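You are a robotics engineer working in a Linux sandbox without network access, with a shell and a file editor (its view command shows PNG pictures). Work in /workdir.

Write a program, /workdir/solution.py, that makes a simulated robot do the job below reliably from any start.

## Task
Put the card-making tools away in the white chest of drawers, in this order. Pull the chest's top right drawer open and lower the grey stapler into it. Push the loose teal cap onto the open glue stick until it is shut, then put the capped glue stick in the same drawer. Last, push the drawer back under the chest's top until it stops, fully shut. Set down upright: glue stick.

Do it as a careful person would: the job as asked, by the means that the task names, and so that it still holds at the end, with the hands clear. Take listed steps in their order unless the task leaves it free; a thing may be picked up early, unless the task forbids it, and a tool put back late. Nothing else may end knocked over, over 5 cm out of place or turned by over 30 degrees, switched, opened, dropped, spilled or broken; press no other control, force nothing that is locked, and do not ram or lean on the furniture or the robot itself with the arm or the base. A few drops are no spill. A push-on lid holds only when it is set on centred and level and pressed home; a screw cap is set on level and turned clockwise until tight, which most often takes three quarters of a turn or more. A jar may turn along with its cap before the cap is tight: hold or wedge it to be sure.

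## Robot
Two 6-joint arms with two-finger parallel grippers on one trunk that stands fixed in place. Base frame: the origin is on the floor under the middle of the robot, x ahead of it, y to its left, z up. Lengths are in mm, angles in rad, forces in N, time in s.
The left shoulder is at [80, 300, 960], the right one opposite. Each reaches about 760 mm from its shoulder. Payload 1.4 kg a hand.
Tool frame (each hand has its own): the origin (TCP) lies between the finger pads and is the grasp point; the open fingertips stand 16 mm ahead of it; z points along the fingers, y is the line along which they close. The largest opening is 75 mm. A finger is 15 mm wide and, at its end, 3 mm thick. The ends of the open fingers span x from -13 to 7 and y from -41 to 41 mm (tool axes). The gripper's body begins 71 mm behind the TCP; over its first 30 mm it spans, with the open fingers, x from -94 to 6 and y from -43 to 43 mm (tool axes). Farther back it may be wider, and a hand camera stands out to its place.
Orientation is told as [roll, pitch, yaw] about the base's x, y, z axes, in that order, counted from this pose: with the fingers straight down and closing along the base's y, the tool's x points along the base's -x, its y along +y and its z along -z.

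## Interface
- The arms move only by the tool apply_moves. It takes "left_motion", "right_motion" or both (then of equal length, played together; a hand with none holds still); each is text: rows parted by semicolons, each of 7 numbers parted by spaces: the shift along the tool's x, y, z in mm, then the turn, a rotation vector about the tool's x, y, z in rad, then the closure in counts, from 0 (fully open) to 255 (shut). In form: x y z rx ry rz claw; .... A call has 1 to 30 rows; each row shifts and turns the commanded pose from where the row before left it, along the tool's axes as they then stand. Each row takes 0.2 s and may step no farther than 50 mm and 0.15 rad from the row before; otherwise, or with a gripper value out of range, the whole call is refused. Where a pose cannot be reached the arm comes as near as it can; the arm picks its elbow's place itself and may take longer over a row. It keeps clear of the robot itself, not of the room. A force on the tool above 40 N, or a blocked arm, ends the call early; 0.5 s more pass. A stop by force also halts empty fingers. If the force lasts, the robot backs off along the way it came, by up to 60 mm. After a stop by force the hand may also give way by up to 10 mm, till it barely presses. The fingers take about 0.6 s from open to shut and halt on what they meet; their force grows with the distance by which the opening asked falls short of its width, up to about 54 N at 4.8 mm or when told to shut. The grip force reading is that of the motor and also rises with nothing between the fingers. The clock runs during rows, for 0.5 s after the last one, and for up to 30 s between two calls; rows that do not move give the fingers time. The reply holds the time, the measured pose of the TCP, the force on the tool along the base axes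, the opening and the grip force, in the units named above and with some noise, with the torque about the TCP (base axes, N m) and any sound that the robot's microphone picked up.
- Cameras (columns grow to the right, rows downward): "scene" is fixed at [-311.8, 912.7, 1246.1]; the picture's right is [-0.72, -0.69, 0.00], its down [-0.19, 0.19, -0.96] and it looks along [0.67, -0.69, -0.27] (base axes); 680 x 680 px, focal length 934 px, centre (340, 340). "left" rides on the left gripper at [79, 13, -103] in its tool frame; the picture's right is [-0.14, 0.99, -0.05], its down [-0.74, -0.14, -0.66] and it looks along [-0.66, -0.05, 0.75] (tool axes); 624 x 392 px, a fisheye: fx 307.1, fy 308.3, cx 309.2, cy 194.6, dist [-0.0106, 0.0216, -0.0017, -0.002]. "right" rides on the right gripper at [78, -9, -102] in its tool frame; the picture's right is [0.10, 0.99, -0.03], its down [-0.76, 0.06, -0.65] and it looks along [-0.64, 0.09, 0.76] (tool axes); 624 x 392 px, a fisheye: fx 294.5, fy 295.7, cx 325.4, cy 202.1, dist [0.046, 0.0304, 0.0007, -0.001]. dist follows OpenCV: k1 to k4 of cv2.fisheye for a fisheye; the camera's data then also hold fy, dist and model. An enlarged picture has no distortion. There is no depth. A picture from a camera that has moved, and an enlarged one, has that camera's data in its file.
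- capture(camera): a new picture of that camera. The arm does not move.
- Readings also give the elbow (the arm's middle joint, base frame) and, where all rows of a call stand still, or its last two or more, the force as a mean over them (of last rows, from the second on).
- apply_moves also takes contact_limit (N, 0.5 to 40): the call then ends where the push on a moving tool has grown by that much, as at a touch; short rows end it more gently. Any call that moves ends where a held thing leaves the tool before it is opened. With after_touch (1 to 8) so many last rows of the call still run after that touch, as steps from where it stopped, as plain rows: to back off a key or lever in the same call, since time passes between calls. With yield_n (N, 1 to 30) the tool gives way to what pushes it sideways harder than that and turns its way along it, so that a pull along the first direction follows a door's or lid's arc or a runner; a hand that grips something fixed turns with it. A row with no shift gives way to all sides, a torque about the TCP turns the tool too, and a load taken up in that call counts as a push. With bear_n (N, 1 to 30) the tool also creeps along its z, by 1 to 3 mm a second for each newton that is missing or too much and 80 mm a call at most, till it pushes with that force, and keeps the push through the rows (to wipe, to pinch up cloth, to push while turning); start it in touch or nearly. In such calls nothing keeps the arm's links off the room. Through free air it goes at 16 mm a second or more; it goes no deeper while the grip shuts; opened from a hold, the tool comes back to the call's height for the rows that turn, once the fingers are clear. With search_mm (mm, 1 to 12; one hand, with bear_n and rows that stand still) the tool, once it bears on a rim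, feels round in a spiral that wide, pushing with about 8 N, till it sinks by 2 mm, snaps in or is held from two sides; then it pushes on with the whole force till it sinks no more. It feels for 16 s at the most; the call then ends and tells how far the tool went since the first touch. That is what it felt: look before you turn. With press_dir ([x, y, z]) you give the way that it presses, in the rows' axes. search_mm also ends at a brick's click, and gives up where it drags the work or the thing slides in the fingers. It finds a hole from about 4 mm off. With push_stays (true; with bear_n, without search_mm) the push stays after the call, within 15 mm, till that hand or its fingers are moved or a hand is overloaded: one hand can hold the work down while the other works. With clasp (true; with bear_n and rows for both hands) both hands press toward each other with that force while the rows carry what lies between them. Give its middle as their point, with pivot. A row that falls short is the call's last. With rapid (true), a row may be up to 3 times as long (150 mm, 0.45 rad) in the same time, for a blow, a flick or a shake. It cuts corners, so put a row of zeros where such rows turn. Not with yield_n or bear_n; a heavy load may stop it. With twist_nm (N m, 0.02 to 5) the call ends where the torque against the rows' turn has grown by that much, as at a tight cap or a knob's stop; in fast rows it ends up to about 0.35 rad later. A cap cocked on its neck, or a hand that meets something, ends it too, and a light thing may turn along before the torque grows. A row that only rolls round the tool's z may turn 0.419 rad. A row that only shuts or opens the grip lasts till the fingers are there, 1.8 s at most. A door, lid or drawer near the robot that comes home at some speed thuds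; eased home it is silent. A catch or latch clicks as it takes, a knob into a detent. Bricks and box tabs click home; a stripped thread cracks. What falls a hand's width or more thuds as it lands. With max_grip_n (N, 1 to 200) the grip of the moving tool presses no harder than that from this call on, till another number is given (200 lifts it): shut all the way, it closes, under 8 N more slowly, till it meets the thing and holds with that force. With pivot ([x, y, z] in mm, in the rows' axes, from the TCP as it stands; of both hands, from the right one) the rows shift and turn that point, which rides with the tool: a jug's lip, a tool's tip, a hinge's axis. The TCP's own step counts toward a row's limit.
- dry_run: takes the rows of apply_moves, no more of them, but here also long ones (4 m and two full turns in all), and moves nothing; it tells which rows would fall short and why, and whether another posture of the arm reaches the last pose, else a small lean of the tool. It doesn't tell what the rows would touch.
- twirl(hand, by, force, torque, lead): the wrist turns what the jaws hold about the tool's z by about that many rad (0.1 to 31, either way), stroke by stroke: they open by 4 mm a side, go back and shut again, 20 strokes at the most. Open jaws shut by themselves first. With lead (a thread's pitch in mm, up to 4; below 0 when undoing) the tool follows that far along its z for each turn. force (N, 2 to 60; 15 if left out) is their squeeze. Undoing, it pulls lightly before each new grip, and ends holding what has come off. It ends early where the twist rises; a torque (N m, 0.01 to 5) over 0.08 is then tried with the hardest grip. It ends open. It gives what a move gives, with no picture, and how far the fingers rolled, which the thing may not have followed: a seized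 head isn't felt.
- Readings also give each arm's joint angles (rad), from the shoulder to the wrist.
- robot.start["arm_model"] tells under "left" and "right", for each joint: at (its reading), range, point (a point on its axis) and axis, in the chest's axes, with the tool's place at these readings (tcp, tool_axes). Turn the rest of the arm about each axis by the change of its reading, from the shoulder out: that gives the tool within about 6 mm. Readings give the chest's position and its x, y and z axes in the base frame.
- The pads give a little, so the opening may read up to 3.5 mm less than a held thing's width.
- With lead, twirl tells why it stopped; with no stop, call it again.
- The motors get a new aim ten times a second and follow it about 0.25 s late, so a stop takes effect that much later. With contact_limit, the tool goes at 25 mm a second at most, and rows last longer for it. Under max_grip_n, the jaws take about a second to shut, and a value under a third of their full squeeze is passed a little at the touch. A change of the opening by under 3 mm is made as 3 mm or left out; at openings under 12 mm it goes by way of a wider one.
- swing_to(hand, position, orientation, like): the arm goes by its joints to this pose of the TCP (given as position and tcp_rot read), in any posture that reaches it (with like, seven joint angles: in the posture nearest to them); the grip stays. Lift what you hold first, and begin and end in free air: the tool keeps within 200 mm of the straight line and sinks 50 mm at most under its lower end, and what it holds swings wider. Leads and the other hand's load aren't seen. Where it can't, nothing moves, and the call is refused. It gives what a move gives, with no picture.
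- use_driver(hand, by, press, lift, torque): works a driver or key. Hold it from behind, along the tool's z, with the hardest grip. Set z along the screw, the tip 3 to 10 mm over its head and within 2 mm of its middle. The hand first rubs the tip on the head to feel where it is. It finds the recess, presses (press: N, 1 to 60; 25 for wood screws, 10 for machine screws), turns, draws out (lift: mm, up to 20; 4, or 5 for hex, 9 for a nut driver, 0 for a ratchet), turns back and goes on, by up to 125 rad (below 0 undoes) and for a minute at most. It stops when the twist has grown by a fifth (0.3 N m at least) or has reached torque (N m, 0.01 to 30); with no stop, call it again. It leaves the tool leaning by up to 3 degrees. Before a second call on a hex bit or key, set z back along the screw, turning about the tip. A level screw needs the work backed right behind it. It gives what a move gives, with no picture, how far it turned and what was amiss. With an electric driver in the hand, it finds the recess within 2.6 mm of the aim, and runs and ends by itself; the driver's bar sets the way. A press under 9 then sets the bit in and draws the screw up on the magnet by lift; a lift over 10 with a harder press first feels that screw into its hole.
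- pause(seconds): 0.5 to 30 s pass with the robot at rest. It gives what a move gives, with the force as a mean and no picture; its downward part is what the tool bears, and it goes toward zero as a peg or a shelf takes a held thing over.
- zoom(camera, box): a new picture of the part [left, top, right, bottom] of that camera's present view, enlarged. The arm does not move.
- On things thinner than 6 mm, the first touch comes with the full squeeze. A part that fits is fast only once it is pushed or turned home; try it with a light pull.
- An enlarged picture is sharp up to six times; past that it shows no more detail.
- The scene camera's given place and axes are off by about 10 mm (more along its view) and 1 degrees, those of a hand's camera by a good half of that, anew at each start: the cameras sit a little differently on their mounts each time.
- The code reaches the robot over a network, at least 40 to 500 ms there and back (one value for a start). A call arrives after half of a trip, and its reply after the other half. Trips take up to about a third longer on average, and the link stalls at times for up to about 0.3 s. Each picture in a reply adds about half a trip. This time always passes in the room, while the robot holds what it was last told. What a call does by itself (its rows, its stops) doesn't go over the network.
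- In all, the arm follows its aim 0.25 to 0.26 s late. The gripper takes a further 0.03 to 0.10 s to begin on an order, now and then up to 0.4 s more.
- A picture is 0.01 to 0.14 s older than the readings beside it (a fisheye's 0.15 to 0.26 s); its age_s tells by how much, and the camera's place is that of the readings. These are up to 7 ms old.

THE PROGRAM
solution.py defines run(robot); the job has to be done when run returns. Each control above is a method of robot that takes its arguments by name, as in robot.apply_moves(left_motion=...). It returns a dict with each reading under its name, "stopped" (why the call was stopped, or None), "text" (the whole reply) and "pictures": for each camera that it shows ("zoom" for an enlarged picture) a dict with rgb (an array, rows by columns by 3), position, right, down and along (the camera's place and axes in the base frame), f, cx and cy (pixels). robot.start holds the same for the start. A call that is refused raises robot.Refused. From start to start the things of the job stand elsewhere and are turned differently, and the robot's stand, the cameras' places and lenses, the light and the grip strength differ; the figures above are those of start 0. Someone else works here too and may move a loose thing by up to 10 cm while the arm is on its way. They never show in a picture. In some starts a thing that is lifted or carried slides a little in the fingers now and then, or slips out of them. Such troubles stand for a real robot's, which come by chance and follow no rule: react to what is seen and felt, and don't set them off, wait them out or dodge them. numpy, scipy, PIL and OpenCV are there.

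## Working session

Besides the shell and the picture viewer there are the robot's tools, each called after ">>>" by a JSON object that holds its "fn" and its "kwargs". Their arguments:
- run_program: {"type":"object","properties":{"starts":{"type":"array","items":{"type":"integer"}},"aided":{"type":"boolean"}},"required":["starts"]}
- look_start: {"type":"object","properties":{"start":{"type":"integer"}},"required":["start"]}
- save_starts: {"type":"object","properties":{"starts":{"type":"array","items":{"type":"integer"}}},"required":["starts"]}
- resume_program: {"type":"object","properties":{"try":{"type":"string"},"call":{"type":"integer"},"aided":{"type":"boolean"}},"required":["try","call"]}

Start 0 reads:
t: 0.0
left_position: [497.9, 299.2, 869.3]
left_tcp_rot: [0.005, -0.003, -0.011]
left_ft_force: [0.1, 0.4, -0.3]
left_ft_torque: [-0.01, 0.0, -0.02]
left_grip_width: 75.0
left_grip_force: 0.1
left_joint angles: [0.005, 0.915, 0.0, 0.942, 1.281, 1.576, -0.007]
left_elbow: [289.0, 299.0, 1121.0]
right_position: [300.6, -244.3, 1033.6]
right_tcp_rot: [0.353, -0.955, -0.18]
right_ft_force: [0.7, 0.2, 0.8]
right_ft_torque: [-0.03, -0.03, 0.01]
right_grip_width: 75.0
right_grip_force: 0.1
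right_joint angles: [0.134, -0.833, 0.0, 2.393, 0.586, 1.478, 0.18]
right_elbow: [-114.0, -322.9, 1138.0]
chest position: [0.1, 0.1, 960.1]
chest axes: [[1.0, 0.0, 0.0], [0.0, 1.0, 0.0], [0.0, 0.0, 1.0]]
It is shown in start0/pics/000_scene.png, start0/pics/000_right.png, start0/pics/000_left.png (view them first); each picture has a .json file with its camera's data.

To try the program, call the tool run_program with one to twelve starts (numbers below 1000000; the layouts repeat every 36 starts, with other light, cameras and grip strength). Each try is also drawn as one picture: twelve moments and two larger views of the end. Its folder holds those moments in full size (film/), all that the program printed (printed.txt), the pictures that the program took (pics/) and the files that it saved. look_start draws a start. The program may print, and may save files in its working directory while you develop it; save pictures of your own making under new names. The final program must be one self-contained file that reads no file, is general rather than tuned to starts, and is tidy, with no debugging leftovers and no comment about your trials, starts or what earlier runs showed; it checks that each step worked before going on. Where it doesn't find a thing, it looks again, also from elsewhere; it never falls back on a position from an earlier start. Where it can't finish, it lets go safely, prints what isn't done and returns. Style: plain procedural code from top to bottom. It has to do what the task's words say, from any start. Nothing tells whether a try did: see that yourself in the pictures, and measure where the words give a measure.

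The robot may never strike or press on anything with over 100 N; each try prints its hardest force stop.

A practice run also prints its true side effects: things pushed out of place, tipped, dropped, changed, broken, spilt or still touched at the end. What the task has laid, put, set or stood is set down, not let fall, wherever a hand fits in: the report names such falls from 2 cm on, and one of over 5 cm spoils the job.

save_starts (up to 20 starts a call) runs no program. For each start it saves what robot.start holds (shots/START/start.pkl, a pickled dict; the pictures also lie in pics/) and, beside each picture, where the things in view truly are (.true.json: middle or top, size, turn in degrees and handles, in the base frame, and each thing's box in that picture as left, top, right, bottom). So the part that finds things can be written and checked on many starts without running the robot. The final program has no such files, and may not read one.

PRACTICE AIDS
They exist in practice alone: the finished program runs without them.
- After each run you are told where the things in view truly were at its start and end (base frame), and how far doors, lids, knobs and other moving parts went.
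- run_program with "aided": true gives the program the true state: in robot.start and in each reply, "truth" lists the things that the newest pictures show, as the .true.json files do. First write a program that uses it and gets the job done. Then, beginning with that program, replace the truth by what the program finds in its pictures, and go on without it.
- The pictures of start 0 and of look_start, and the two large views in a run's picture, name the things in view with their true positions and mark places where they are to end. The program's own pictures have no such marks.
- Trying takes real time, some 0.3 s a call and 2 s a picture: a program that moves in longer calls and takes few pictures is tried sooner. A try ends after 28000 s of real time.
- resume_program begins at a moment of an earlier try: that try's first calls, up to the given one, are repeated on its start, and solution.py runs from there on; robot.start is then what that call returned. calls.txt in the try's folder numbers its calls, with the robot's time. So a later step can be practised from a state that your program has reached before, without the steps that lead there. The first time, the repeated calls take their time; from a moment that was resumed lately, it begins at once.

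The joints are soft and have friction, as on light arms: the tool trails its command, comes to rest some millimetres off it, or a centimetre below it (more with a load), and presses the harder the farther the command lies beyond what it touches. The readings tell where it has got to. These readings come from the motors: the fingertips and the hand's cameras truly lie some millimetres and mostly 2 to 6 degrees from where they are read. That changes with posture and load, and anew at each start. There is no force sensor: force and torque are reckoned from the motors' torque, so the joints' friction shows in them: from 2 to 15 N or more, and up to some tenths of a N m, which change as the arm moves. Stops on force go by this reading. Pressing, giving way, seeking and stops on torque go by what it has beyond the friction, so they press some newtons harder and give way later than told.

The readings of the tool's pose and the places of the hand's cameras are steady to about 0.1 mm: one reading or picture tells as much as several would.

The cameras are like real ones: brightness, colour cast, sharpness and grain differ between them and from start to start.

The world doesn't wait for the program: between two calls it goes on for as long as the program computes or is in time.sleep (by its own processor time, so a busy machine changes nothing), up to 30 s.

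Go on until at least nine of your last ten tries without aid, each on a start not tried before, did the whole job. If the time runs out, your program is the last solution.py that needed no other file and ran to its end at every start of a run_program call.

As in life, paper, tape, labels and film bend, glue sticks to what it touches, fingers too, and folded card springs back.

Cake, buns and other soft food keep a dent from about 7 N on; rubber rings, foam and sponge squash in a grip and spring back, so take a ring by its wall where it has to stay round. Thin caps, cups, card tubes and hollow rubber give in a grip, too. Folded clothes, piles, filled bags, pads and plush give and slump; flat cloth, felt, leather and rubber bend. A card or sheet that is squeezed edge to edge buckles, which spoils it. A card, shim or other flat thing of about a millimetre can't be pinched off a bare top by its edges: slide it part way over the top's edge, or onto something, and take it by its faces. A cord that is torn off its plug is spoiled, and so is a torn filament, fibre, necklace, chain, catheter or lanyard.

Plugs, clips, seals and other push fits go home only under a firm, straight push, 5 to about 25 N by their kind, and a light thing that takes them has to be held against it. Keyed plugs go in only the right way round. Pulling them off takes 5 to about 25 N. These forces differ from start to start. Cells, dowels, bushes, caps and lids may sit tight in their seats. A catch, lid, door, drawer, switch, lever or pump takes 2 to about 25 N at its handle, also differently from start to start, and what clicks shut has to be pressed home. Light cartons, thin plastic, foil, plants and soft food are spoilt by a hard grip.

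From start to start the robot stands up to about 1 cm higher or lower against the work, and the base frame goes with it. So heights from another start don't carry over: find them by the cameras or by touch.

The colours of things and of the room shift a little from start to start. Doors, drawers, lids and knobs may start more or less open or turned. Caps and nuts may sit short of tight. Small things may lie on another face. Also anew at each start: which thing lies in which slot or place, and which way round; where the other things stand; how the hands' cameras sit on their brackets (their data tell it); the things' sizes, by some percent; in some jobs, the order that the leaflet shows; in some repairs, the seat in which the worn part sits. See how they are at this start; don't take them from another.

```bash
cd /workdir; ls -laR . | head -50; cat start0/pics/*.json; nproc; python3 -c "import cv2, scipy, numpy; print(cv2.__version__, scipy.__version__, numpy.__version__)"
```

```text
.:
total 16
drwxr-xr-x  4 agent agent 4096 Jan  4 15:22 .
drwxr-xr-x 22 root  root  4096 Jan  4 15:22 ..
drwxr-xr-x  2 agent agent 4096 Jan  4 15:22 pics
drwxr-xr-x  3 agent agent 4096 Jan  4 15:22 start0

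./pics:
total 8
drwxr-xr-x 2 agent agent 4096 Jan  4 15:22 .
drwxr-xr-x 4 agent agent 4096 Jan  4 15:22 ..

./start0:
total 12
drwxr-xr-x 3 agent agent 4096 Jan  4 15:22 .
drwxr-xr-x 4 agent agent 4096 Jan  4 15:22 ..
drwxr-xr-x 2 agent agent 4096 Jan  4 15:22 pics

./start0/pics:
total 1224
drwxr-xr-x 2 agent agent   4096 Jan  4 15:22 .
drwxr-xr-x 3 agent agent   4096 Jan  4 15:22 ..
-rw-r--r-- 1 agent agent    272 Jan  1  1970 000_left.json
-rw-r--r-- 1 agent agent 356293 Jan  1  1970 000_left.png
-rw-r--r-- 1 agent agent    271 Jan  1  1970 000_right.json
-rw-r--r-- 1 agent agent 310040 Jan  1  1970 000_right.png
-rw-r--r-- 1 agent agent    198 Jan  1  1970 000_scene.json
-rw-r--r-- 1 agent agent 563607 Jan  1  1970 000_scene.png
{"position": [418.8, 311.4, 973.3], "right": [0.1528, 0.9863, 0.0615], "down": [0.7306, -0.1546, 0.665], "along": [0.6655, -0.0567, -0.7443], "f": 307.1, "cx": 309.2, "cy": 194.6, "fy": 308.3, "dist": [-0.0106, 0.0216, -0.0017, -0.002], "model": "fisheye", "age_s": 0.207}{"position": [173.5, -265.6, 1024.0], "right": [-0.1882, 0.9733, 0.1318], "down": [-0.1008, -0.1526, 0.9831], "along": [0.977, 0.1716, 0.1268], "f": 294.5, "cx": 325.4, "cy": 202.1, "fy": 295.7, "dist": [0.046, 0.0304, 0.0007, -0.001], "model": "fisheye", "age_s": 0.199}{"position": [-311.8, 912.7, 1246.1], "right": [-0.7194, -0.6946, 0.0], "down": [-0.1859, 0.1925, -0.9635], "along": [0.6693, -0.6931, -0.2676], "f": 934.1, "cx": 340.0, "cy": 340.0, "age_s": 0.095}2
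4.12.0 1.16.1 2.3.5
```

View /workdir/start0/pics/000_scene.png

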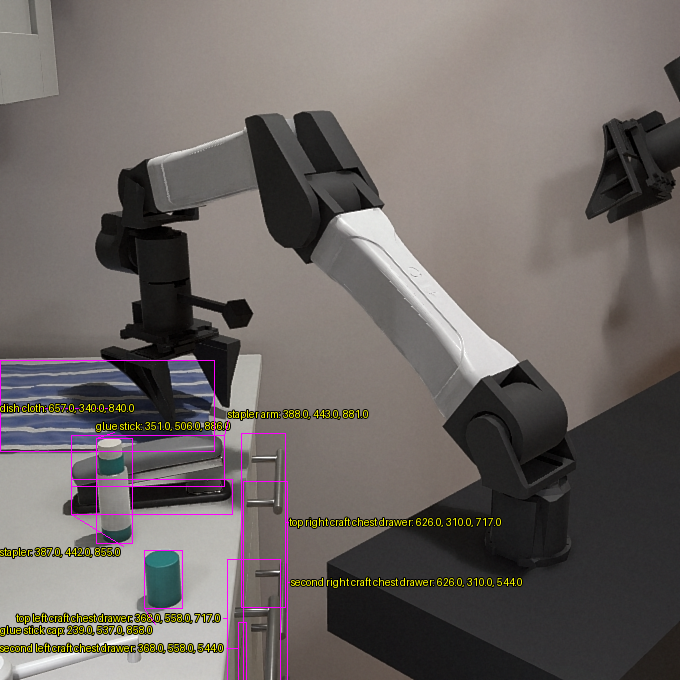

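View /workdir/start0/pics/000_right.png

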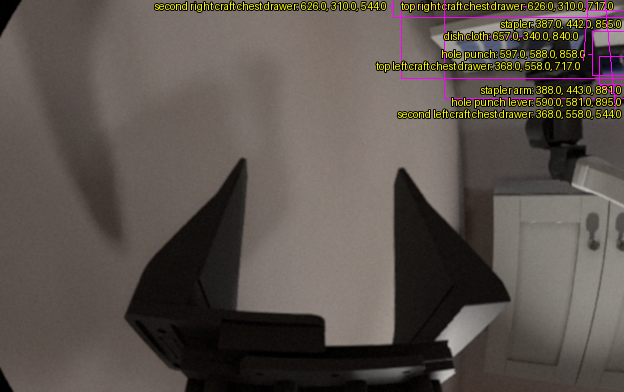

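View /workdir/start0/pics/000_left.png

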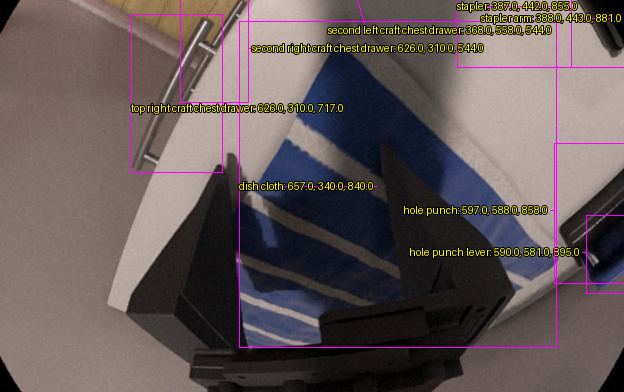

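>>> {"fn": "save_starts", "kwargs": {"starts": [0,1,2,3,4,5,6,7,8,9,10,11,12,13,14,15,16,17,18,19]}}

```text
shots/0: start.pkl, pics/000_scene.true.json, pics/000_right.true.json, pics/000_left.true.json
shots/1: start.pkl, pics/000_scene.true.json, pics/000_right.true.json, pics/000_left.true.json
shots/2: start.pkl, pics/000_scene.true.json, pics/000_right.true.json, pics/000_left.true.json
start 3: the simulator could not run this start; take another
shots/4: start.pkl, pics/000_scene.true.json, pics/000_right.true.json, pics/000_left.true.json
shots/5: start.pkl, pics/000_scene.true.json, pics/000_right.true.json, pics/000_left.true.json
shots/6: start.pkl, pics/000_scene.true.json, pics/000_right.true.json, pics/000_left.true.json
shots/7: start.pkl, pics/000_scene.true.json, pics/000_right.true.json, pics/000_left.true.json
shots/8: start.pkl, pics/000_scene.true.json, pics/000_right.true.json, pics/000_left.true.json
shots/9: start.pkl, pics/000_scene.true.json, pics/000_right.true.json, pics/000_left.true.json
shots/10: start.pkl, pics/000_scene.true.json, pics/000_right.true.json, pics/000_left.true.json
shots/11: start.pkl, pics/000_scene.true.json, pics/000_right.true.json, pics/000_left.true.json
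shots/12: start.pkl, pics/000_scene.true.json, pics/000_right.true.json, pics/000_left.true.json
shots/13: start.pkl, pics/000_scene.true.json, pics/000_right.true.json, pics/000_left.true.json
shots/14: start.pkl, pics/000_scene.true.json, pics/000_right.true.json, pics/000_left.true.json
shots/15: start.pkl, pics/000_scene.true.json, pics/000_right.true.json, pics/000_left.true.json
shots/16: start.pkl, pics/000_scene.true.json, pics/000_right.true.json, pics/000_left.true.json
shots/17: start.pkl, pics/000_scene.true.json, pics/000_right.true.json, pics/000_left.true.json
shots/18: start.pkl, pics/000_scene.true.json, pics/000_right.true.json, pics/000_left.true.json
shots/19: start.pkl, pics/000_scene.true.json, pics/000_right.true.json, pics/000_left.true.json
```

>>> {"fn": "look_start", "kwargs": {"start": 1}}

```text
t: 0.0
left_position: [397.2, 298.6, 885.0]
left_tcp_rot: [0.0, -0.002, -0.009]
left_ft_force: [-0.3, 1.2, 0.0]
left_ft_torque: [-0.01, 0.01, 0.05]
left_grip_width: 75.0
left_grip_force: 0.0
left_joint angles: [0.003, 0.466, 0.0, 1.628, 1.045, 1.571, -0.005]
left_elbow: [198.9, 299.0, 1196.0]
right_position: [299.3, -245.5, 884.1]
right_tcp_rot: [-0.002, -0.004, -0.009]
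right_ft_force: [0.5, -0.1, 0.2]
right_ft_torque: [0.02, 0.02, 0.01]
right_grip_width: 75.0
right_grip_force: 0.0
right_joint angles: [0.19, 0.133, 0.0, 2.073, 0.932, 1.574, 0.201]
right_elbow: [113.9, -290.1, 1222.2]
chest position: [0.1, -0.0, 960.1]
chest axes: [[1.0, 0.0, 0.0], [0.0, 1.0, 0.0], [0.0, 0.0, 1.0]]
pictures: runs/002_start1/pics/000_scene.png, runs/002_start1/pics/000_right.png, runs/002_start1/pics/000_left.png
```

>>> {"fn": "save_starts", "kwargs": {"starts": [20,21,22,23,24,25,26,27,28,29,30,31,32,33,34,35]}}

```text
shots/20: start.pkl, pics/000_scene.true.json, pics/000_right.true.json, pics/000_left.true.json
shots/21: start.pkl, pics/000_scene.true.json, pics/000_right.true.json, pics/000_left.true.json
shots/22: start.pkl, pics/000_scene.true.json, pics/000_right.true.json, pics/000_left.true.json
shots/23: start.pkl, pics/000_scene.true.json, pics/000_right.true.json, pics/000_left.true.json
shots/24: start.pkl, pics/000_scene.true.json, pics/000_right.true.json, pics/000_left.true.json
shots/25: start.pkl, pics/000_scene.true.json, pics/000_right.true.json, pics/000_left.true.json
shots/26: start.pkl, pics/000_scene.true.json, pics/000_right.true.json, pics/000_left.true.json
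shots/27: start.pkl, pics/000_scene.true.json, pics/000_right.true.json, pics/000_left.true.json
shots/28: start.pkl, pics/000_scene.true.json, pics/000_right.true.json, pics/000_left.true.json
shots/29: start.pkl, pics/000_scene.true.json, pics/000_right.true.json, pics/000_left.true.json
shots/30: start.pkl, pics/000_scene.true.json, pics/000_right.true.json, pics/000_left.true.json
shots/31: start.pkl, pics/000_scene.true.json, pics/000_right.true.json, pics/000_left.true.json
shots/32: start.pkl, pics/000_scene.true.json, pics/000_right.true.json, pics/000_left.true.json
shots/33: start.pkl, pics/000_scene.true.json, pics/000_right.true.json, pics/000_left.true.json
shots/34: start.pkl, pics/000_scene.true.json, pics/000_right.true.json, pics/000_left.true.json
shots/35: start.pkl, pics/000_scene.true.json, pics/000_right.true.json, pics/000_left.true.json
```

```bash
cd /workdir; cat shots/0/pics/000_scene.true.json; echo; cat shots/1/pics/000_scene.true.json; echo; python3 -c "
import pickle
s=pickle.load(open('shots/0/start.pkl','rb'))
for k,v in s.items():
    if k!='pictures': print(k,':',v)
for k,v in s['pictures'].items(): print(k,{a:(b if a!='rgb' else b.shape) for a,b in v.items()})
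"
```

```text
{"time_s": 0.0, "things": [{"name": "top right craft chest drawer", "centre": [626.0, 310.0, 717.0], "handles": [[498.0, 178.0, 733.0]], "moves": "slides", "axis": [-0.69, -0.72, 0.0], "now": 0.0, "shut_open": [0.0, 333.0], "box": [241, 433, 285, 607]}, {"name": "stapler", "centre": [387.0, 442.0, 855.0], "size": [150.0, 38.0, 32.0], "yaw": 55.0, "tilt": 0, "foot_top_z": [839.0, 872.0], "box": [71, 479, 232, 514]}, {"name": "glue stick", "centre": [351.0, 506.0, 886.0], "size": [26.0, 26.0, 93.0], "yaw": -15.0, "tilt": 0, "foot_top_z": [839.0, 933.0], "box": [96, 438, 132, 543]}, {"name": "dish cloth", "centre": [657.0, 340.0, 840.0], "corners": [[868.0, 351.0, 840.0], [641.0, 550.0, 842.0], [436.0, 326.0, 841.0], [663.0, 126.0, 841.0]], "top_z": 843.0, "own_corners": [[436.0, 326.0, 841.0], [663.0, 126.0, 841.0], [868.0, 351.0, 840.0], [641.0, 550.0, 842.0]], "lies_open": 1.0, "box": [0, 360, 214, 451]}, {"name": "stapler arm", "centre": [388.0, 443.0, 881.0], "handles": [[364.0, 410.0, 896.0]], "moves": "turns", "axis": [0.82, -0.58, 0.0], "pivot": [421.0, 490.0, 863.0], "now": -0.0, "shut_open": [0.0, 9.0], "box": [71, 435, 224, 486]}, {"name": "hole punch lever", "centre": [590.0, 581.0, 895.0], "handles": [[572.0, 563.0, 909.0]], "moves": "turns", "axis": [0.72, -0.69, 0.0], "pivot": [616.0, 608.0, 872.0], "now": -0.0, "shut_open": [0.0, 16.0]}, {"name": "hole punch", "centre": [597.0, 588.0, 858.0], "size": [111.0, 101.0, 37.0], "yaw": -44.0, "tilt": 0, "foot_top_z": [839.0, 876.0]}, {"name": "top left craft chest drawer", "centre": [368.0, 558.0, 717.0], "handles": [[240.0, 426.0, 733.0]], "moves": "slides", "axis": [-0.69, -0.72, 0.0], "now": 0.0, "shut_open": [0.0, 333.0], "box": [227, 559, 280, 680]}, {"name": "second right craft chest drawer", "centre":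 [626.0, 310.0, 544.0], "handles": [[498.0, 178.0, 560.0]], "moves": "slides", "axis": [-0.69, -0.72, 0.0], "now": 0.0, "shut_open": [0.0, 333.0], "box": [243, 481, 287, 680]}, {"name": "glue stick cap", "centre": [239.0, 537.0, 858.0], "size": [27.0, 27.0, 36.0], "yaw": -54.0, "tilt": 0, "foot_top_z": [839.0, 876.0], "box": [144, 550, 182, 608]}, {"name": "second left craft chest drawer", "centre": [368.0, 558.0, 544.0], "handles": [[240.0, 426.0, 560.0]], "moves": "slides", "axis": [-0.69, -0.72, 0.0], "now": 0.0, "shut_open": [0.0, 333.0], "box": [238, 622, 246, 680]}]}
{"time_s": 0.0, "things": [{"name": "top right craft chest drawer", "centre": [657.0, 298.0, 710.0], "handles": [[535.0, 161.0, 725.0]], "moves": "slides", "axis": [-0.66, -0.75, 0.0], "now": 0.0, "shut_open": [0.0, 333.0]}, {"name": "stapler", "centre": [445.0, 478.0, 848.0], "size": [150.0, 38.0, 32.0], "yaw": -115.0, "tilt": 0, "foot_top_z": [832.0, 864.0], "box": [139, 486, 299, 535]}, {"name": "glue stick", "centre": [333.0, 534.0, 880.0], "size": [27.0, 27.0, 97.0], "yaw": -63.0, "tilt": 0, "foot_top_z": [832.0, 929.0], "box": [234, 454, 269, 575]}, {"name": "stapler arm", "centre": [444.0, 477.0, 873.0], "handles": [[462.0, 515.0, 888.0]], "moves": "turns", "axis": [-0.91, 0.42, 0.0], "pivot": [420.0, 425.0, 856.0], "now": -0.0, "shut_open": [0.0, 9.0], "box": [144, 459, 295, 498]}, {"name": "glue stick cap", "centre": [267.0, 521.0, 851.0], "size": [28.0, 28.0, 38.0], "yaw": -17.0, "tilt": 0, "foot_top_z": [832.0, 870.0], "box": [302, 535, 339, 586]}, {"name": "top left craft chest drawer", "centre": [390.0, 536.0, 710.0], "handles": [[268.0, 398.0, 725.0]], "moves": "slides", "axis": [-0.66, -0.75, 0.0], "now": 0.0, "shut_open": [0.0, 333.0], "box": [425, 658, 434, 680]}, {"name": "dish cloth",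 "centre": [687.0, 329.0, 833.0], "corners": [[898.0, 348.0, 833.0], [663.0, 539.0, 835.0], [466.0, 307.0, 833.0], [702.0, 116.0, 834.0]], "top_z": 835.0, "own_corners": [[466.0, 307.0, 833.0], [702.0, 116.0, 834.0], [898.0, 348.0, 833.0], [663.0, 539.0, 835.0]], "lies_open": 1.0, "box": [71, 404, 331, 478]}, {"name": "hole punch lever", "centre": [581.0, 573.0, 886.0], "handles": [[584.0, 549.0, 899.0]], "moves": "turns", "axis": [1.0, 0.1, 0.0], "pivot": [578.0, 610.0, 864.0], "now": -0.0, "shut_open": [0.0, 16.0], "box": [0, 430, 110, 497]}, {"name": "hole punch", "centre": [580.0, 583.0, 850.0], "size": [107.0, 98.0, 35.0], "yaw": 6.0, "tilt": 0, "foot_top_z": [832.0, 867.0], "box": [0, 479, 118, 539]}, {"name": "second left craft chest drawer", "centre": [390.0, 536.0, 536.0], "handles": [[268.0, 398.0, 552.0]], "moves": "slides", "axis": [-0.66, -0.75, 0.0], "now": 0.0, "shut_open": [0.0, 333.0]}, {"name": "second right craft chest drawer", "centre": [657.0, 298.0, 536.0], "handles": [[535.0, 161.0, 552.0]], "moves": "slides", "axis": [-0.66, -0.75, 0.0], "now": 0.0, "shut_open": [0.0, 333.0]}]}
stopped : None
text : t: 0.0
left_position: [497.9, 299.2, 869.3]
left_tcp_rot: [0.005, -0.003, -0.011]
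left_ft_force: [0.1, 0.4, -0.3]
left_ft_torque: [-0.01, 0.0, -0.02]
left_grip_width: 75.0
left_grip_force: 0.1
left_joint angles: [0.005, 0.915, 0.0, 0.942, 1.281, 1.576, -0.007]
left_elbow: [289.0, 299.0, 1121.0]
right_position: [300.6, -244.3, 1033.6]
right_tcp_rot: [0.353, -0.955, -0.18]
right_ft_force: [0.7, 0.2, 0.8]
right_ft_torque: [-0.03, -0.03, 0.01]
right_grip_width: 75.0
right_grip_force: 0.1
right_joint angles: [0.134, -0.833, 0.0, 2.393, 0.586, 1.478, 0.18]
right_elbow: [-114.0, -322.9, 1138.0]
chest position: [0.1, 0.1, 960.1]
chest axes: [[1.0, 0.0, 0.0], [0.0, 1.0, 0.0], [0.0, 0.0, 1.0]]
t : 0.0
left_position : [497.9, 299.2, 869.3]
left_tcp_rot : [0.005, -0.003, -0.011]
left_ft_force : [0.1, 0.4, -0.3]
left_ft_torque : [-0.01, 0.0, -0.02]
left_grip_width : 75.0
left_grip_force : 0.1
left_joint angles : [0.005, 0.915, 0.0, 0.942, 1.281, 1.576, -0.007]
left_elbow : [289.0, 299.0, 1121.0]
right_position : [300.6, -244.3, 1033.6]
right_tcp_rot : [0.353, -0.955, -0.18]
right_ft_force : [0.7, 0.2, 0.8]
right_ft_torque : [-0.03, -0.03, 0.01]
right_grip_width : 75.0
right_grip_force : 0.1
right_joint angles : [0.134, -0.833, 0.0, 2.393, 0.586, 1.478, 0.18]
right_elbow : [-114.0, -322.9, 1138.0]
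chest position : [0.1, 0.1, 960.1]
chest axes : [[1.0, 0.0, 0.0], [0.0, 1.0, 0.0], [0.0, 0.0, 1.0]]
arm_model : {'left': {'at': [0.00471, 0.91368, 0.0, 0.94283, 1.28142, 1.57621, -0.00646], 'range': [[-2.58309, 3.01942], [-1.53589, 2.05949], [0.0, 0.0], [0.03491, 3.05433], [-1.53589, 1.53589], [0.03491, 3.10669], [-2.05949, 2.05949]], 'point': [[60.0, 300.0, -40.9], [80.0, 299.9, 0.0], [80.0, 299.9, 0.0], [289.0, 298.9, 161.2], [541.0, 297.7, 149.8], [580.8, 297.6, 75.9], [541.4, 297.9, 40.5]], 'axis': [[0.0, 0.0, -1.0], [0.0047, 1.0, 0.0], [0.0, 0.0, 0.0], [0.0047, 1.0, 0.0], [0.0047, 1.0, 0.0], [1.0, -0.0047, 0.0037], [-0.0037, -0.0054, 1.0]], 'slides': [False, False, False, False, False, False, False], 'tcp': [497.9, 299.1, -90.7], 'tool_axes': [[-0.9999, 0.0112, -0.0036], [0.0112, 0.9999, 0.0055], [0.0037, 0.0054, -1.0]]}, 'right': {'at': [0.13387, -0.83305, 0.0, 2.39372, 0.58626, 1.47882, 0.18047], 'range': [[-2.58309, 3.01942], [-1.53589, 2.05949], [0.0, 0.0], [0.03491, 3.05433], [-1.53589, 1.53589], [0.03491, 3.10669], [-2.05949, 2.05949]], 'point': [[60.0, -300.0, -40.9], [79.8, -297.3, 0.0], [79.8, -297.3, 0.0], [-113.8, -323.4, 177.6], [128.4, -290.8, 240.1], [211.2, -279.6, 232.9], [218.7, -275.3, 180.6]], 'axis': [[0.0, 0.0, 1.0], [-0.1335, 0.991, 0.0], [0.0, 0.0, 0.0], [-0.1335, 0.991, 0.0], [-0.1335, 0.991, 0.0], [-0.5398, -0.0727, -0.8386], [0.8154, 0.2025, -0.5424]], 'slides': [False, False, False, False, False, False, False], 'tcp': [300.5, -244.3, 73.7], 'tool_axes': [[-0.5686, 0.1037, -0.8161], [-0.109, 0.9738, 0.1997], [0.8154, 0.2025, -0.5424]]}}
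scene {'position': array([-311.8,  912.7, 1246.1]), 'right': array([-0.7194, -0.6946,  0.    ]), 'down': array([-0.1859,  0.1925, -0.9635]), 'along': array([ 0.6693, -0.6931, -0.2676]), 'f': 934.1, 'cx': 340.0, 'cy': 340.0, 'age_s': 0.095, 'rgb': (680, 680, 3)}
right {'position': array([ 173.5, -265.6, 1024. ]), 'right': array([-0.1882,  0.9733,  0.1318]), 'down': array([-0.1008, -0.1526,  0.9831]), 'along': array([0.977 , 0.1716, 0.1268]), 'f': 294.5, 'cx': 325.4, 'cy': 202.1, 'fy': 295.7, 'dist': array([ 0.046 ,  0.0304,  0.0007, -0.001 ]), 'model': 'fisheye', 'age_s': 0.199, 'rgb': (392, 624, 3)}
left {'position': array([418.8, 311.4, 973.3]), 'right': array([0.1528, 0.9863, 0.0615]), 'down': array([ 0.7306, -0.1546,  0.665 ]), 'along': array([ 0.6655, -0.0567, -0.7443]), 'f': 307.1, 'cx': 309.2, 'cy': 194.6, 'fy': 308.3, 'dist': array([-0.0106,  0.0216, -0.0017, -0.002 ]), 'model': 'fisheye', 'age_s': 0.207, 'rgb': (392, 624, 3)}
```

View /workdir/runs/002_start1/pics/000_scene.png

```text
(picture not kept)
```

```bash
cd /workdir; cat > tab.py <<'E'
import pickle,json,glob,numpy as np
from PIL import Image, ImageDraw
ims=[];iml=[];imr=[]
for i in range(36):
    try: s=pickle.load(open(f'shots/{i}/start.pkl','rb'))
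    except: continue
    T={}
    for f in glob.glob(f'shots/{i}/pics/*.true.json'):
        for t in json.load(open(f))['things']: T[t['name']]=t
    d=T.get('top right craft chest drawer')
    def o(n):
        t=T.get(n)
        if not t: return None
        return [int(x) for x in t['centre']],[int(x) for x in t['size']],t['yaw'],t['tilt']
    print(i,'dr',d and (d['handles'],round(np.degrees(np.arctan2(d['axis'][1],d['axis'][0]))),d['now'],d['shut_open']))
    print('   st',o('stapler'),'gl',o('glue stick'),'cap',o('glue stick cap'))
    print('   punch',o('hole punch'),'L',s['left_position'],'R',s['right_position'],'cam',s['pictures']['scene']['position'],s['pictures']['scene']['f'])
    print('   ',[(n,T[n]['centre']) for n in T if not any(k in n for k in ['drawer','stapler','glue','punch'])])
    for k,l in (('scene',ims),('left',iml),('right',imr)):
        im=Image.fromarray(s['pictures'][k]['rgb']); ImageDraw.Draw(im).text((5,5),str(i),fill=(255,0,0),font_size=30); l.append(im)
def sheet(l,n,w,h,name):
    S=Image.new('RGB',(n*w,((len(l)+n-1)//n)*h))
    for k,im in enumerate(l): S.paste(im.resize((w,h)),((k%n)*w,(k//n)*h))
    S.save(name)
sheet(ims[:18],6,330,330,'sheet_a.png');sheet(ims[18:],6,330,330,'sheet_b.png');sheet(iml,6,312,196,'sheet_l.png');sheet(imr,6,312,196,'sheet_r.png')
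E
python3 tab.py
```

```text
0 dr ([[498.0, 178.0, 733.0]], -134, 0.0, [0.0, 333.0])
   st ([387, 442, 855], [150, 38, 32], 55.0, 0) gl ([351, 506, 886], [26, 26, 93], -15.0, 0) cap ([239, 537, 858], [27, 27, 36], -54.0, 0)
   punch ([597, 588, 858], [111, 101, 37], -44.0, 0) L [497.9, 299.2, 869.3] R [300.6, -244.3, 1033.6] cam [-311.8  912.7 1246.1] 934.1
    [('dish cloth', [657.0, 340.0, 840.0])]
1 dr ([[535.0, 161.0, 725.0]], -131, 0.0, [0.0, 333.0])
   st ([445, 478, 848], [150, 38, 32], -115.0, 0) gl ([333, 534, 880], [27, 27, 97], -63.0, 0) cap ([267, 521, 851], [28, 28, 38], -17.0, 0)
   punch ([580, 583, 850], [107, 98, 35], 6.0, 0) L [397.2, 298.6, 885.0] R [299.3, -245.5, 884.1] cam [-241.4 1000.1 1139.5] 934.1
    [('dish cloth', [687.0, 329.0, 833.0])]
2 dr ([[543.0, 196.0, 732.0]], -128, 0.0, [0.0, 333.0])
   st ([427, 504, 854], [150, 38, 32], -114.0, 0) gl ([268, 591, 881], [24, 24, 85], 137.0, 0) cap ([240, 535, 855], [24, 24, 33], -89.0, 0)
   punch None L [189.7, 627.9, 892.4] R [299.8, -244.1, 884.3] cam [-613.   659.1 1235.3] 729.1
    [('dye pump', [89.0, 700.0, 933.0]), ('walnut dye bottle', [98.0, 710.0, 839.0]), ('tea jug', [180.0, 819.0, 828.0]), ('card blank', [-56.0, 630.0, 779.0]), ('teaspoon', [39.0, 870.0, 786.0]), ('wooden tray', [-22.0, 794.0, 790.0]), ('paper offcut', [-38.0, 508.0, 779.0]), ('mug', [276.0, 931.0, 826.0]), ('dyeing tin', [126.0, 1009.0, 798.0]), ('art brush', [-35.0, 979.0, 783.0])]
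4 dr ([[616.0, 137.0, 728.0]], -134, 0.0, [0.0, 333.0])
   st ([548, 324, 850], [150, 38, 32], -134.0, 0) gl ([305, 526, 877], [23, 23, 84], -121.0, 0) cap ([363, 512, 851], [24, 24, 33], -96.0, 0)
   punch ([710, 584, 852], [107, 98, 35], -37.0, 0) L [397.4, 297.4, 884.5] R [304.8, -300.0, 884.2] cam [-808.5  780.5 1440.4] 934.1
    [('dish cloth', [774.0, 299.0, 835.0]), ('dye pump', [217.0, 652.0, 929.0]), ('paper offcut', [67.0, 502.0, 775.0]), ('walnut dye bottle', [218.0, 665.0, 835.0])]
5 dr ([[211.0, -768.0, 736.0]], 128, 0.0, [0.0, 333.0])
   st ([542, -655, 859], [150, 38, 32], 143.0, 0) gl ([641, -522, 886], [24, 24, 87], 23.0, 0) cap ([616, -566, 860], [25, 25, 34], -140.0, 0)
   punch None L [398.3, 300.5, 884.8] R [396.8, -297.7, 884.0] cam [1396.1   77.5 1394.9] 532.8
    [('paper offcut', [650.0, -276.0, 783.0]), ('tea bag pocket', [797.0, -123.0, 783.0]), ('card blank', [773.0, -288.0, 783.0]), ('dye pump', [798.0, -459.0, 937.0]), ('walnut dye bottle', [810.0, -466.0, 844.0])]
6 dr ([[157.0, -740.0, 741.0]], 135, 0.0, [0.0, 333.0])
   st ([383, -636, 864], [150, 38, 32], -78.0, 0) gl ([538, -552, 894], [26, 26, 92], 28.0, 0) cap ([528, -479, 866], [26, 26, 36], -152.0, 0)
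   punch None L [396.0, 298.4, 885.4] R [397.7, -300.0, 884.5] cam [1162.3  439.4 1181.1] 635.1
    [('paper offcut', [789.0, -135.0, 788.0]), ('tea bag pocket', [727.0, -102.0, 788.0]), ('card blank', [660.0, -197.0, 788.0]), ('dye pump', [714.0, -365.0, 942.0]), ('walnut dye bottle', [719.0, -377.0, 849.0]), ('wooden tray', [816.0, -242.0, 799.0]), ('tea jug', [826.0, -445.0, 838.0])]
7 dr ([[561.0, 144.0, 732.0]], -140, 0.0, [0.0, 333.0])
   st ([472, 460, 855], [150, 38, 32], -76.0, 0) gl ([386, 420, 885], [26, 26, 93], -78.0, 0) cap ([334, 526, 857], [27, 27, 36], -9.0, 0)
   punch ([703, 542, 857], [112, 102, 37], -50.0, 0) L [496.4, 298.5, 864.0] R [299.4, -246.8, 1033.4] cam [-396.1  771.2 1092.2] 830.4
    [('dish cloth', [736.0, 288.0, 839.0])]
8 dr ([[567.0, 176.0, 730.0]], -135, 0.0, [0.0, 333.0])
   st ([480, 424, 853], [150, 38, 32], -102.0, 0) gl ([274, 534, 883], [26, 26, 92], 150.0, 0) cap ([324, 542, 855], [27, 27, 36], -58.0, 0)
   punch ([677, 583, 855], [111, 101, 37], -46.0, 0) L [397.9, 297.0, 885.1] R [299.0, -244.2, 883.9] cam [-791.2 1505.  1409.5] 934.1
    [('dish cloth', [730.0, 333.0, 838.0])]
9 dr ([[614.0, 288.0, 740.0]], -136, 0.0, [0.0, 333.0])
   st ([500, 557, 863], [150, 38, 32], 61.0, 0) gl ([416, 740, 890], [24, 24, 86], 147.0, 0) cap ([353, 667, 863], [25, 25, 33], -40.0, 0)
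   punch None L [185.9, 623.2, 893.0] R [299.5, -240.7, 1148.7] cam [-1357.9  1696.6  1716.7] 934.1
    [('paper offcut', [15.0, 925.0, 787.0]), ('dye pump', [240.0, 831.0, 941.0]), ('card blank', [76.0, 795.0, 787.0]), ('walnut dye bottle', [246.0, 843.0, 848.0]), ('tea bag pocket', [-90.0, 801.0, 787.0]), ('tea jug', [311.0, 940.0, 837.0]), ('wooden tray', [131.0, 954.0, 798.0])]
10 dr ([[531.0, 135.0, 725.0]], -136, 0.0, [0.0, 333.0])
   st ([441, 423, 848], [150, 38, 32], -10.0, 0) gl ([362, 523, 874], [23, 23, 83], 125.0, 0) cap ([274, 513, 849], [24, 24, 32], -62.0, 0)
   punch ([646, 541, 850], [108, 98, 36], -46.0, 0) L [398.2, 297.5, 885.6] R [300.2, -244.7, 884.8] cam [-322.7  884.1 1210.8] 923.9
    [('dish cloth', [696.0, 290.0, 833.0])]
11 dr ([[606.0, 316.0, 738.0]], -134, 0.0, [0.0, 333.0])
   st ([510, 567, 861], [150, 38, 32], -1.0, 0) gl ([457, 688, 893], [27, 27, 96], -168.0, 0) cap ([348, 678, 864], [27, 27, 37], -43.0, 0)
   punch None L [292.3, 377.0, 1033.8] R [300.4, -244.0, 1033.6] cam [-348.  1004.8 1198.7] 733.8
    []
12 dr ([[231.0, -719.0, 737.0]], 141, 0.0, [0.0, 333.0])
   st ([510, -576, 860], [150, 38, 32], -107.0, 0) gl ([560, -380, 887], [24, 24, 87], -27.0, 0) cap None
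   punch None L [398.8, 298.1, 884.7] R [87.3, -642.1, 882.3] cam [ 963.5  547.9 1426.2] 934.1
    [('tea bag pocket', [776.0, 138.0, 785.0]), ('dish cloth', [405.0, -864.0, 845.0]), ('swirl folder flap', [776.0, 138.0, 786.0]), ('swirl embossing folder', [776.0, 138.0, 785.0])]
13 dr ([[569.0, 62.0, 730.0]], -141, 0.0, [0.0, 333.0])
   st ([511, 302, 852], [150, 38, 32], 51.0, 0) gl ([294, 471, 884], [26, 26, 94], -111.0, 0) cap ([353, 465, 855], [27, 27, 37], -61.0, 0)
   punch ([681, 486, 854], [107, 98, 35], -57.0, 0) L [393.9, 300.1, 891.4] R [305.2, -298.2, 884.4] cam [-340.6  843.4 1189.9] 934.1
    [('dish cloth', [747.0, 203.0, 837.0])]
14 dr ([[620.0, 140.0, 725.0]], -132, 0.0, [0.0, 333.0])
   st ([527, 391, 848], [150, 38, 32], 82.0, 0) gl ([401, 418, 878], [26, 26, 92], -16.0, 0) cap ([335, 503, 850], [26, 26, 36], -51.0, 0)
   punch None L [270.2, 286.7, 1033.1] R [305.7, -302.3, 884.4] cam [-375.   720.6 1271.8] 832.9
    [('paper offcut', [58.0, 485.0, 772.0]), ('walnut dye bottle', [210.0, 673.0, 833.0])]
15 dr ([[303.0, -721.0, 738.0]], 139, 0.0, [0.0, 333.0])
   st ([590, -607, 860], [150, 38, 32], -159.0, 0) gl ([659, -522, 889], [25, 25, 89], 113.0, 0) cap None
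   punch None L [397.3, 299.7, 884.8] R [187.7, -626.2, 881.5] cam [ 716.8  692.8 1347. ] 934.1
    [('dish cloth', [473.0, -872.0, 845.0])]
16 dr ([[573.0, 154.0, 732.0]], -137, 0.0, [0.0, 333.0])
   st ([448, 480, 855], [150, 38, 32], -166.0, 0) gl ([309, 493, 886], [26, 26, 94], 51.0, 0) cap ([322, 538, 857], [27, 27, 37], -5.0, 0)
   punch ([690, 560, 857], [114, 104, 38], -47.0, 0) L [399.2, 300.0, 885.6] R [302.2, -245.7, 885.0] cam [-213.3 1342.  1449.4] 934.1
    [('dish cloth', [739.0, 309.0, 839.0]), ('paper offcut', [42.0, 546.0, 779.0])]
17 dr ([[239.0, -696.0, 742.0]], 135, 0.0, [0.0, 333.0])
   st ([440, -626, 865], [150, 38, 32], 124.0, 0) gl ([565, -558, 894], [25, 25, 91], -57.0, 0) cap None
   punch None L [396.9, 299.8, 884.7] R [85.9, -642.5, 882.1] cam [1338.7 1260.1 1335.7] 934.1
    [('dish cloth', [398.0, -857.0, 849.0])]
18 dr ([[265.0, -745.0, 735.0]], 137, 0.0, [0.0, 333.0])
   st ([527, -623, 858], [150, 38, 32], -95.0, 0) gl ([677, -454, 888], [26, 26, 93], -49.0, 0) cap None
   punch None L [396.9, 297.8, 884.6] R [86.2, -642.1, 882.2] cam [1026.1  985.9 1162.9] 934.1
    [('dish cloth', [430.0, -901.0, 843.0])]
19 dr ([[569.0, 199.0, 730.0]], -137, 0.0, [0.0, 333.0])
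   st ([525, 456, 852], [150, 38, 32], -112.0, 0) gl ([413, 510, 884], [27, 27, 95], -30.0, 0) cap ([327, 582, 855], [27, 27, 37], -36.0, 0)
   punch None L [307.7, 302.6, 1027.8] R [302.0, -245.4, 1035.5] cam [-126.2 1124.6 1076.7] 934.1
    []
20 dr ([[247.0, -741.0, 737.0]], 139, 0.0, [0.0, 333.0])
   st ([543, -617, 860], [150, 38, 32], 52.0, 0) gl ([671, -526, 891], [26, 26, 94], -10.0, 0) cap None
   punch None L [396.0, 297.9, 884.8] R [85.9, -642.2, 882.1] cam [1220.7  412.4 1248.6] 592.4
    [('dish cloth', [417.0, -892.0, 845.0]), ('tea bag pocket', [704.0, 1.0, 784.0])]
21 dr ([[309.0, -745.0, 738.0]], 140, 0.0, [0.0, 333.0])
   st ([504, -595, 861], [150, 38, 32], -129.0, 0) gl ([533, -636, 887], [24, 24, 85], -161.0, 0) cap None
   punch None L [396.7, 299.7, 885.0] R [188.4, -627.6, 881.7] cam [ 888.7  680.2 1217.1] 934.1
    [('dish cloth', [482.0, -890.0, 845.0])]
22 dr ([[519.0, 145.0, 727.0]], -135, 0.0, [0.0, 333.0])
   st ([380, 396, 850], [150, 38, 32], -18.0, 0) gl ([453, 485, 876], [24, 24, 85], 109.0, 0) cap ([250, 515, 850], [24, 24, 33], -55.0, 0)
   punch ([623, 554, 852], [112, 102, 37], -45.0, 0) L [398.0, 300.8, 884.4] R [296.1, -245.1, 884.0] cam [-610.   986.4 1493.9] 934.1
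    [('dish cloth', [680.0, 305.0, 834.0])]
23 dr ([[215.0, -740.0, 741.0]], 134, 0.0, [0.0, 333.0])
   st ([560, -665, 864], [150, 38, 32], 161.0, 0) gl ([553, -557, 893], [25, 25, 90], 118.0, 0) cap None
   punch None L [396.8, 300.2, 885.1] R [85.9, -643.1, 881.9] cam [1072.8  467.8 1420.8] 642.8
    [('dish cloth', [371.0, -904.0, 849.0])]
24 dr ([[569.0, 140.0, 731.0]], -136, 0.0, [0.0, 333.0])
   st ([512, 397, 854], [150, 38, 32], -104.0, 0) gl ([398, 591, 881], [24, 24, 87], 3.0, 0) cap ([330, 524, 855], [25, 25, 34], -31.0, 0)
   punch ([685, 546, 857], [115, 105, 38], -46.0, 0) L [397.0, 300.9, 885.5] R [299.6, -244.1, 884.2] cam [-1366.9  1438.   1721. ] 934.1
    [('dish cloth', [734.0, 295.0, 838.0]), ('dye pump', [189.0, 678.0, 932.0]), ('paper offcut', [37.0, 530.0, 778.0]), ('walnut dye bottle', [194.0, 691.0, 839.0])]
25 dr ([[433.0, 656.0, 738.0]], -92, 0.0, [0.0, 333.0])
   st ([179, 756, 860], [150, 38, 32], -52.0, 0) gl ([37, 764, 887], [23, 23, 84], 123.0, 0) cap ([-10, 770, 861], [24, 24, 33], 37.0, 0)
   punch ([215, 1042, 862], [107, 98, 35], 2.0, 0) L [188.3, 627.3, 882.9] R [397.6, -300.7, 884.4] cam [-877.5  697.1 1311.7] 667.6
    [('dish cloth', [444.0, 883.0, 845.0]), ('paper offcut', [-220.0, 564.0, 785.0])]
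26 dr ([[182.0, -793.0, 742.0]], 130, 0.0, [0.0, 333.0])
   st ([282, -765, 864], [150, 38, 32], 40.0, 0) gl ([571, -687, 896], [27, 27, 95], 86.0, 0) cap ([570, -576, 867], [27, 27, 37], -131.0, 0)
   punch None L [396.6, 300.6, 885.2] R [396.2, -297.6, 884.1] cam [1556.   548.9 1167.5] 770.9
    [('paper offcut', [605.0, -287.0, 789.0]), ('tea bag pocket', [804.0, -205.0, 789.0]), ('card blank', [729.0, -295.0, 789.0]), ('dye pump', [764.0, -467.0, 943.0]), ('walnut dye bottle', [775.0, -474.0, 849.0])]
27 dr ([[617.0, 299.0, 738.0]], -135, 0.0, [0.0, 333.0])
   st ([478, 550, 861], [150, 38, 32], -41.0, 0) gl ([429, 750, 888], [24, 24, 87], 35.0, 0) cap ([358, 674, 862], [25, 25, 34], -82.0, 0)
   punch None L [187.3, 624.9, 880.8] R [301.9, -245.6, 1147.9] cam [ 488.5  282.2 2046.7] 460.4
    [('paper offcut', [12.0, 931.0, 785.0]), ('dye pump', [220.0, 833.0, 939.0]), ('walnut dye bottle', [232.0, 839.0, 846.0]), ('card blank', [74.0, 802.0, 785.0]), ('tea bag pocket', [-92.0, 806.0, 785.0]), ('tea jug', [299.0, 955.0, 835.0]), ('wooden tray', [128.0, 961.0, 797.0])]
28 dr ([[258.0, -763.0, 738.0]], 135, 0.0, [0.0, 333.0])
   st ([506, -665, 861], [150, 38, 32], 42.0, 0) gl ([576, -688, 893], [26, 26, 95], 164.0, 0) cap None
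   punch None L [393.7, 297.7, 890.6] R [86.6, -642.2, 882.2] cam [1164.9  447.5 1285.6] 600.2
    [('dish cloth', [418.0, -924.0, 846.0])]
29 dr ([[474.0, 581.0, 736.0]], -97, 0.0, [0.0, 333.0])
   st ([229, 783, 859], [150, 38, 32], -80.0, 0) gl ([103, 813, 891], [27, 27, 97], 125.0, 0) cap ([55, 724, 861], [28, 28, 38], -27.0, 0)
   punch ([305, 968, 861], [109, 99, 36], -7.0, 0) L [187.8, 627.0, 882.2] R [397.0, -302.8, 884.4] cam [-826.1  454.6 1363.6] 580.5
    [('dish cloth', [503.0, 806.0, 843.0]), ('walnut dye bottle', [-171.0, 767.0, 844.0]), ('dye pump', [-177.0, 755.0, 937.0]), ('paper offcut', [-184.0, 544.0, 783.0])]
30 dr ([[560.0, 169.0, 731.0]], -139, 0.0, [0.0, 333.0])
   st ([433, 494, 854], [150, 38, 32], -35.0, 0) gl ([521, 534, 885], [26, 26, 94], -151.0, 0) cap ([323, 570, 856], [27, 27, 36], -38.0, 0)
   punch None L [305.0, 299.8, 1033.3] R [299.6, -241.8, 1034.1] cam [-255.1 1007.6 1072.6] 934.1
    []
31 dr ([[437.0, 657.0, 736.0]], -97, 0.0, [0.0, 333.0])
   st ([156, 792, 858], [150, 38, 32], 7.0, 0) gl ([52, 829, 887], [25, 25, 89], -1.0, 0) cap ([6, 798, 860], [25, 25, 35], -15.0, 0)
   punch ([267, 1043, 861], [112, 102, 37], -7.0, 0) L [189.3, 627.0, 882.6] R [398.1, -300.3, 884.3] cam [-1255.3   108.1  1348.8] 714.3
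    [('dish cloth', [465.0, 882.0, 843.0]), ('paper offcut', [-221.0, 617.0, 783.0]), ('dye pump', [-195.0, 834.0, 937.0]), ('walnut dye bottle', [-200.0, 846.0, 843.0])]
32 dr ([[578.0, 163.0, 732.0]], -141, 0.0, [0.0, 333.0])
   st ([534, 397, 855], [150, 38, 32], -158.0, 0) gl ([521, 578, 882], [24, 24, 87], 21.0, 0) cap ([351, 560, 856], [25, 25, 34], -89.0, 0)
   punch ([728, 557, 857], [113, 103, 37], -51.0, 0) L [498.7, 301.3, 889.8] R [301.7, -246.1, 1149.1] cam [-210.8  960.1 1295.4] 763.5
    [('dish cloth', [756.0, 303.0, 839.0])]
33 dr ([[566.0, 116.0, 731.0]], -137, 0.0, [0.0, 333.0])
   st ([457, 384, 854], [150, 38, 32], -145.0, 0) gl ([450, 516, 880], [23, 23, 83], 140.0, 0) cap ([313, 506, 854], [24, 24, 32], -92.0, 0)
   punch ([683, 522, 857], [114, 104, 38], -46.0, 0) L [308.0, 298.0, 886.8] R [388.0, -219.3, 885.5] cam [-340.6  740.7 1235.7] 790.7
    [('dye pump', [175.0, 666.0, 932.0]), ('walnut dye bottle', [187.0, 671.0, 839.0]), ('dish cloth', [732.0, 271.0, 839.0])]
34 dr ([[597.0, 196.0, 727.0]], -134, 0.0, [0.0, 333.0])
   st ([573, 472, 850], [150, 38, 32], -156.0, 0) gl ([500, 540, 877], [24, 24, 86], -172.0, 0) cap ([341, 551, 851], [25, 25, 33], -50.0, 0)
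   punch ([693, 607, 853], [113, 103, 37], -44.0, 0) L [396.7, 297.7, 884.9] R [299.0, -243.2, 884.4] cam [-715.9  920.1 1325.7] 934.1
    [('dish cloth', [755.0, 359.0, 835.0])]
35 dr ([[555.0, 167.0, 726.0]], -138, 0.0, [0.0, 333.0])
   st ([500, 447, 849], [150, 38, 32], 115.0, 0) gl ([483, 577, 879], [25, 25, 91], -127.0, 0) cap ([323, 556, 851], [26, 26, 35], -103.0, 0)
   punch None L [306.2, 299.7, 1032.8] R [300.0, -245.7, 1033.9] cam [-425.7 1202.5 1478.8] 934.1
    []
```

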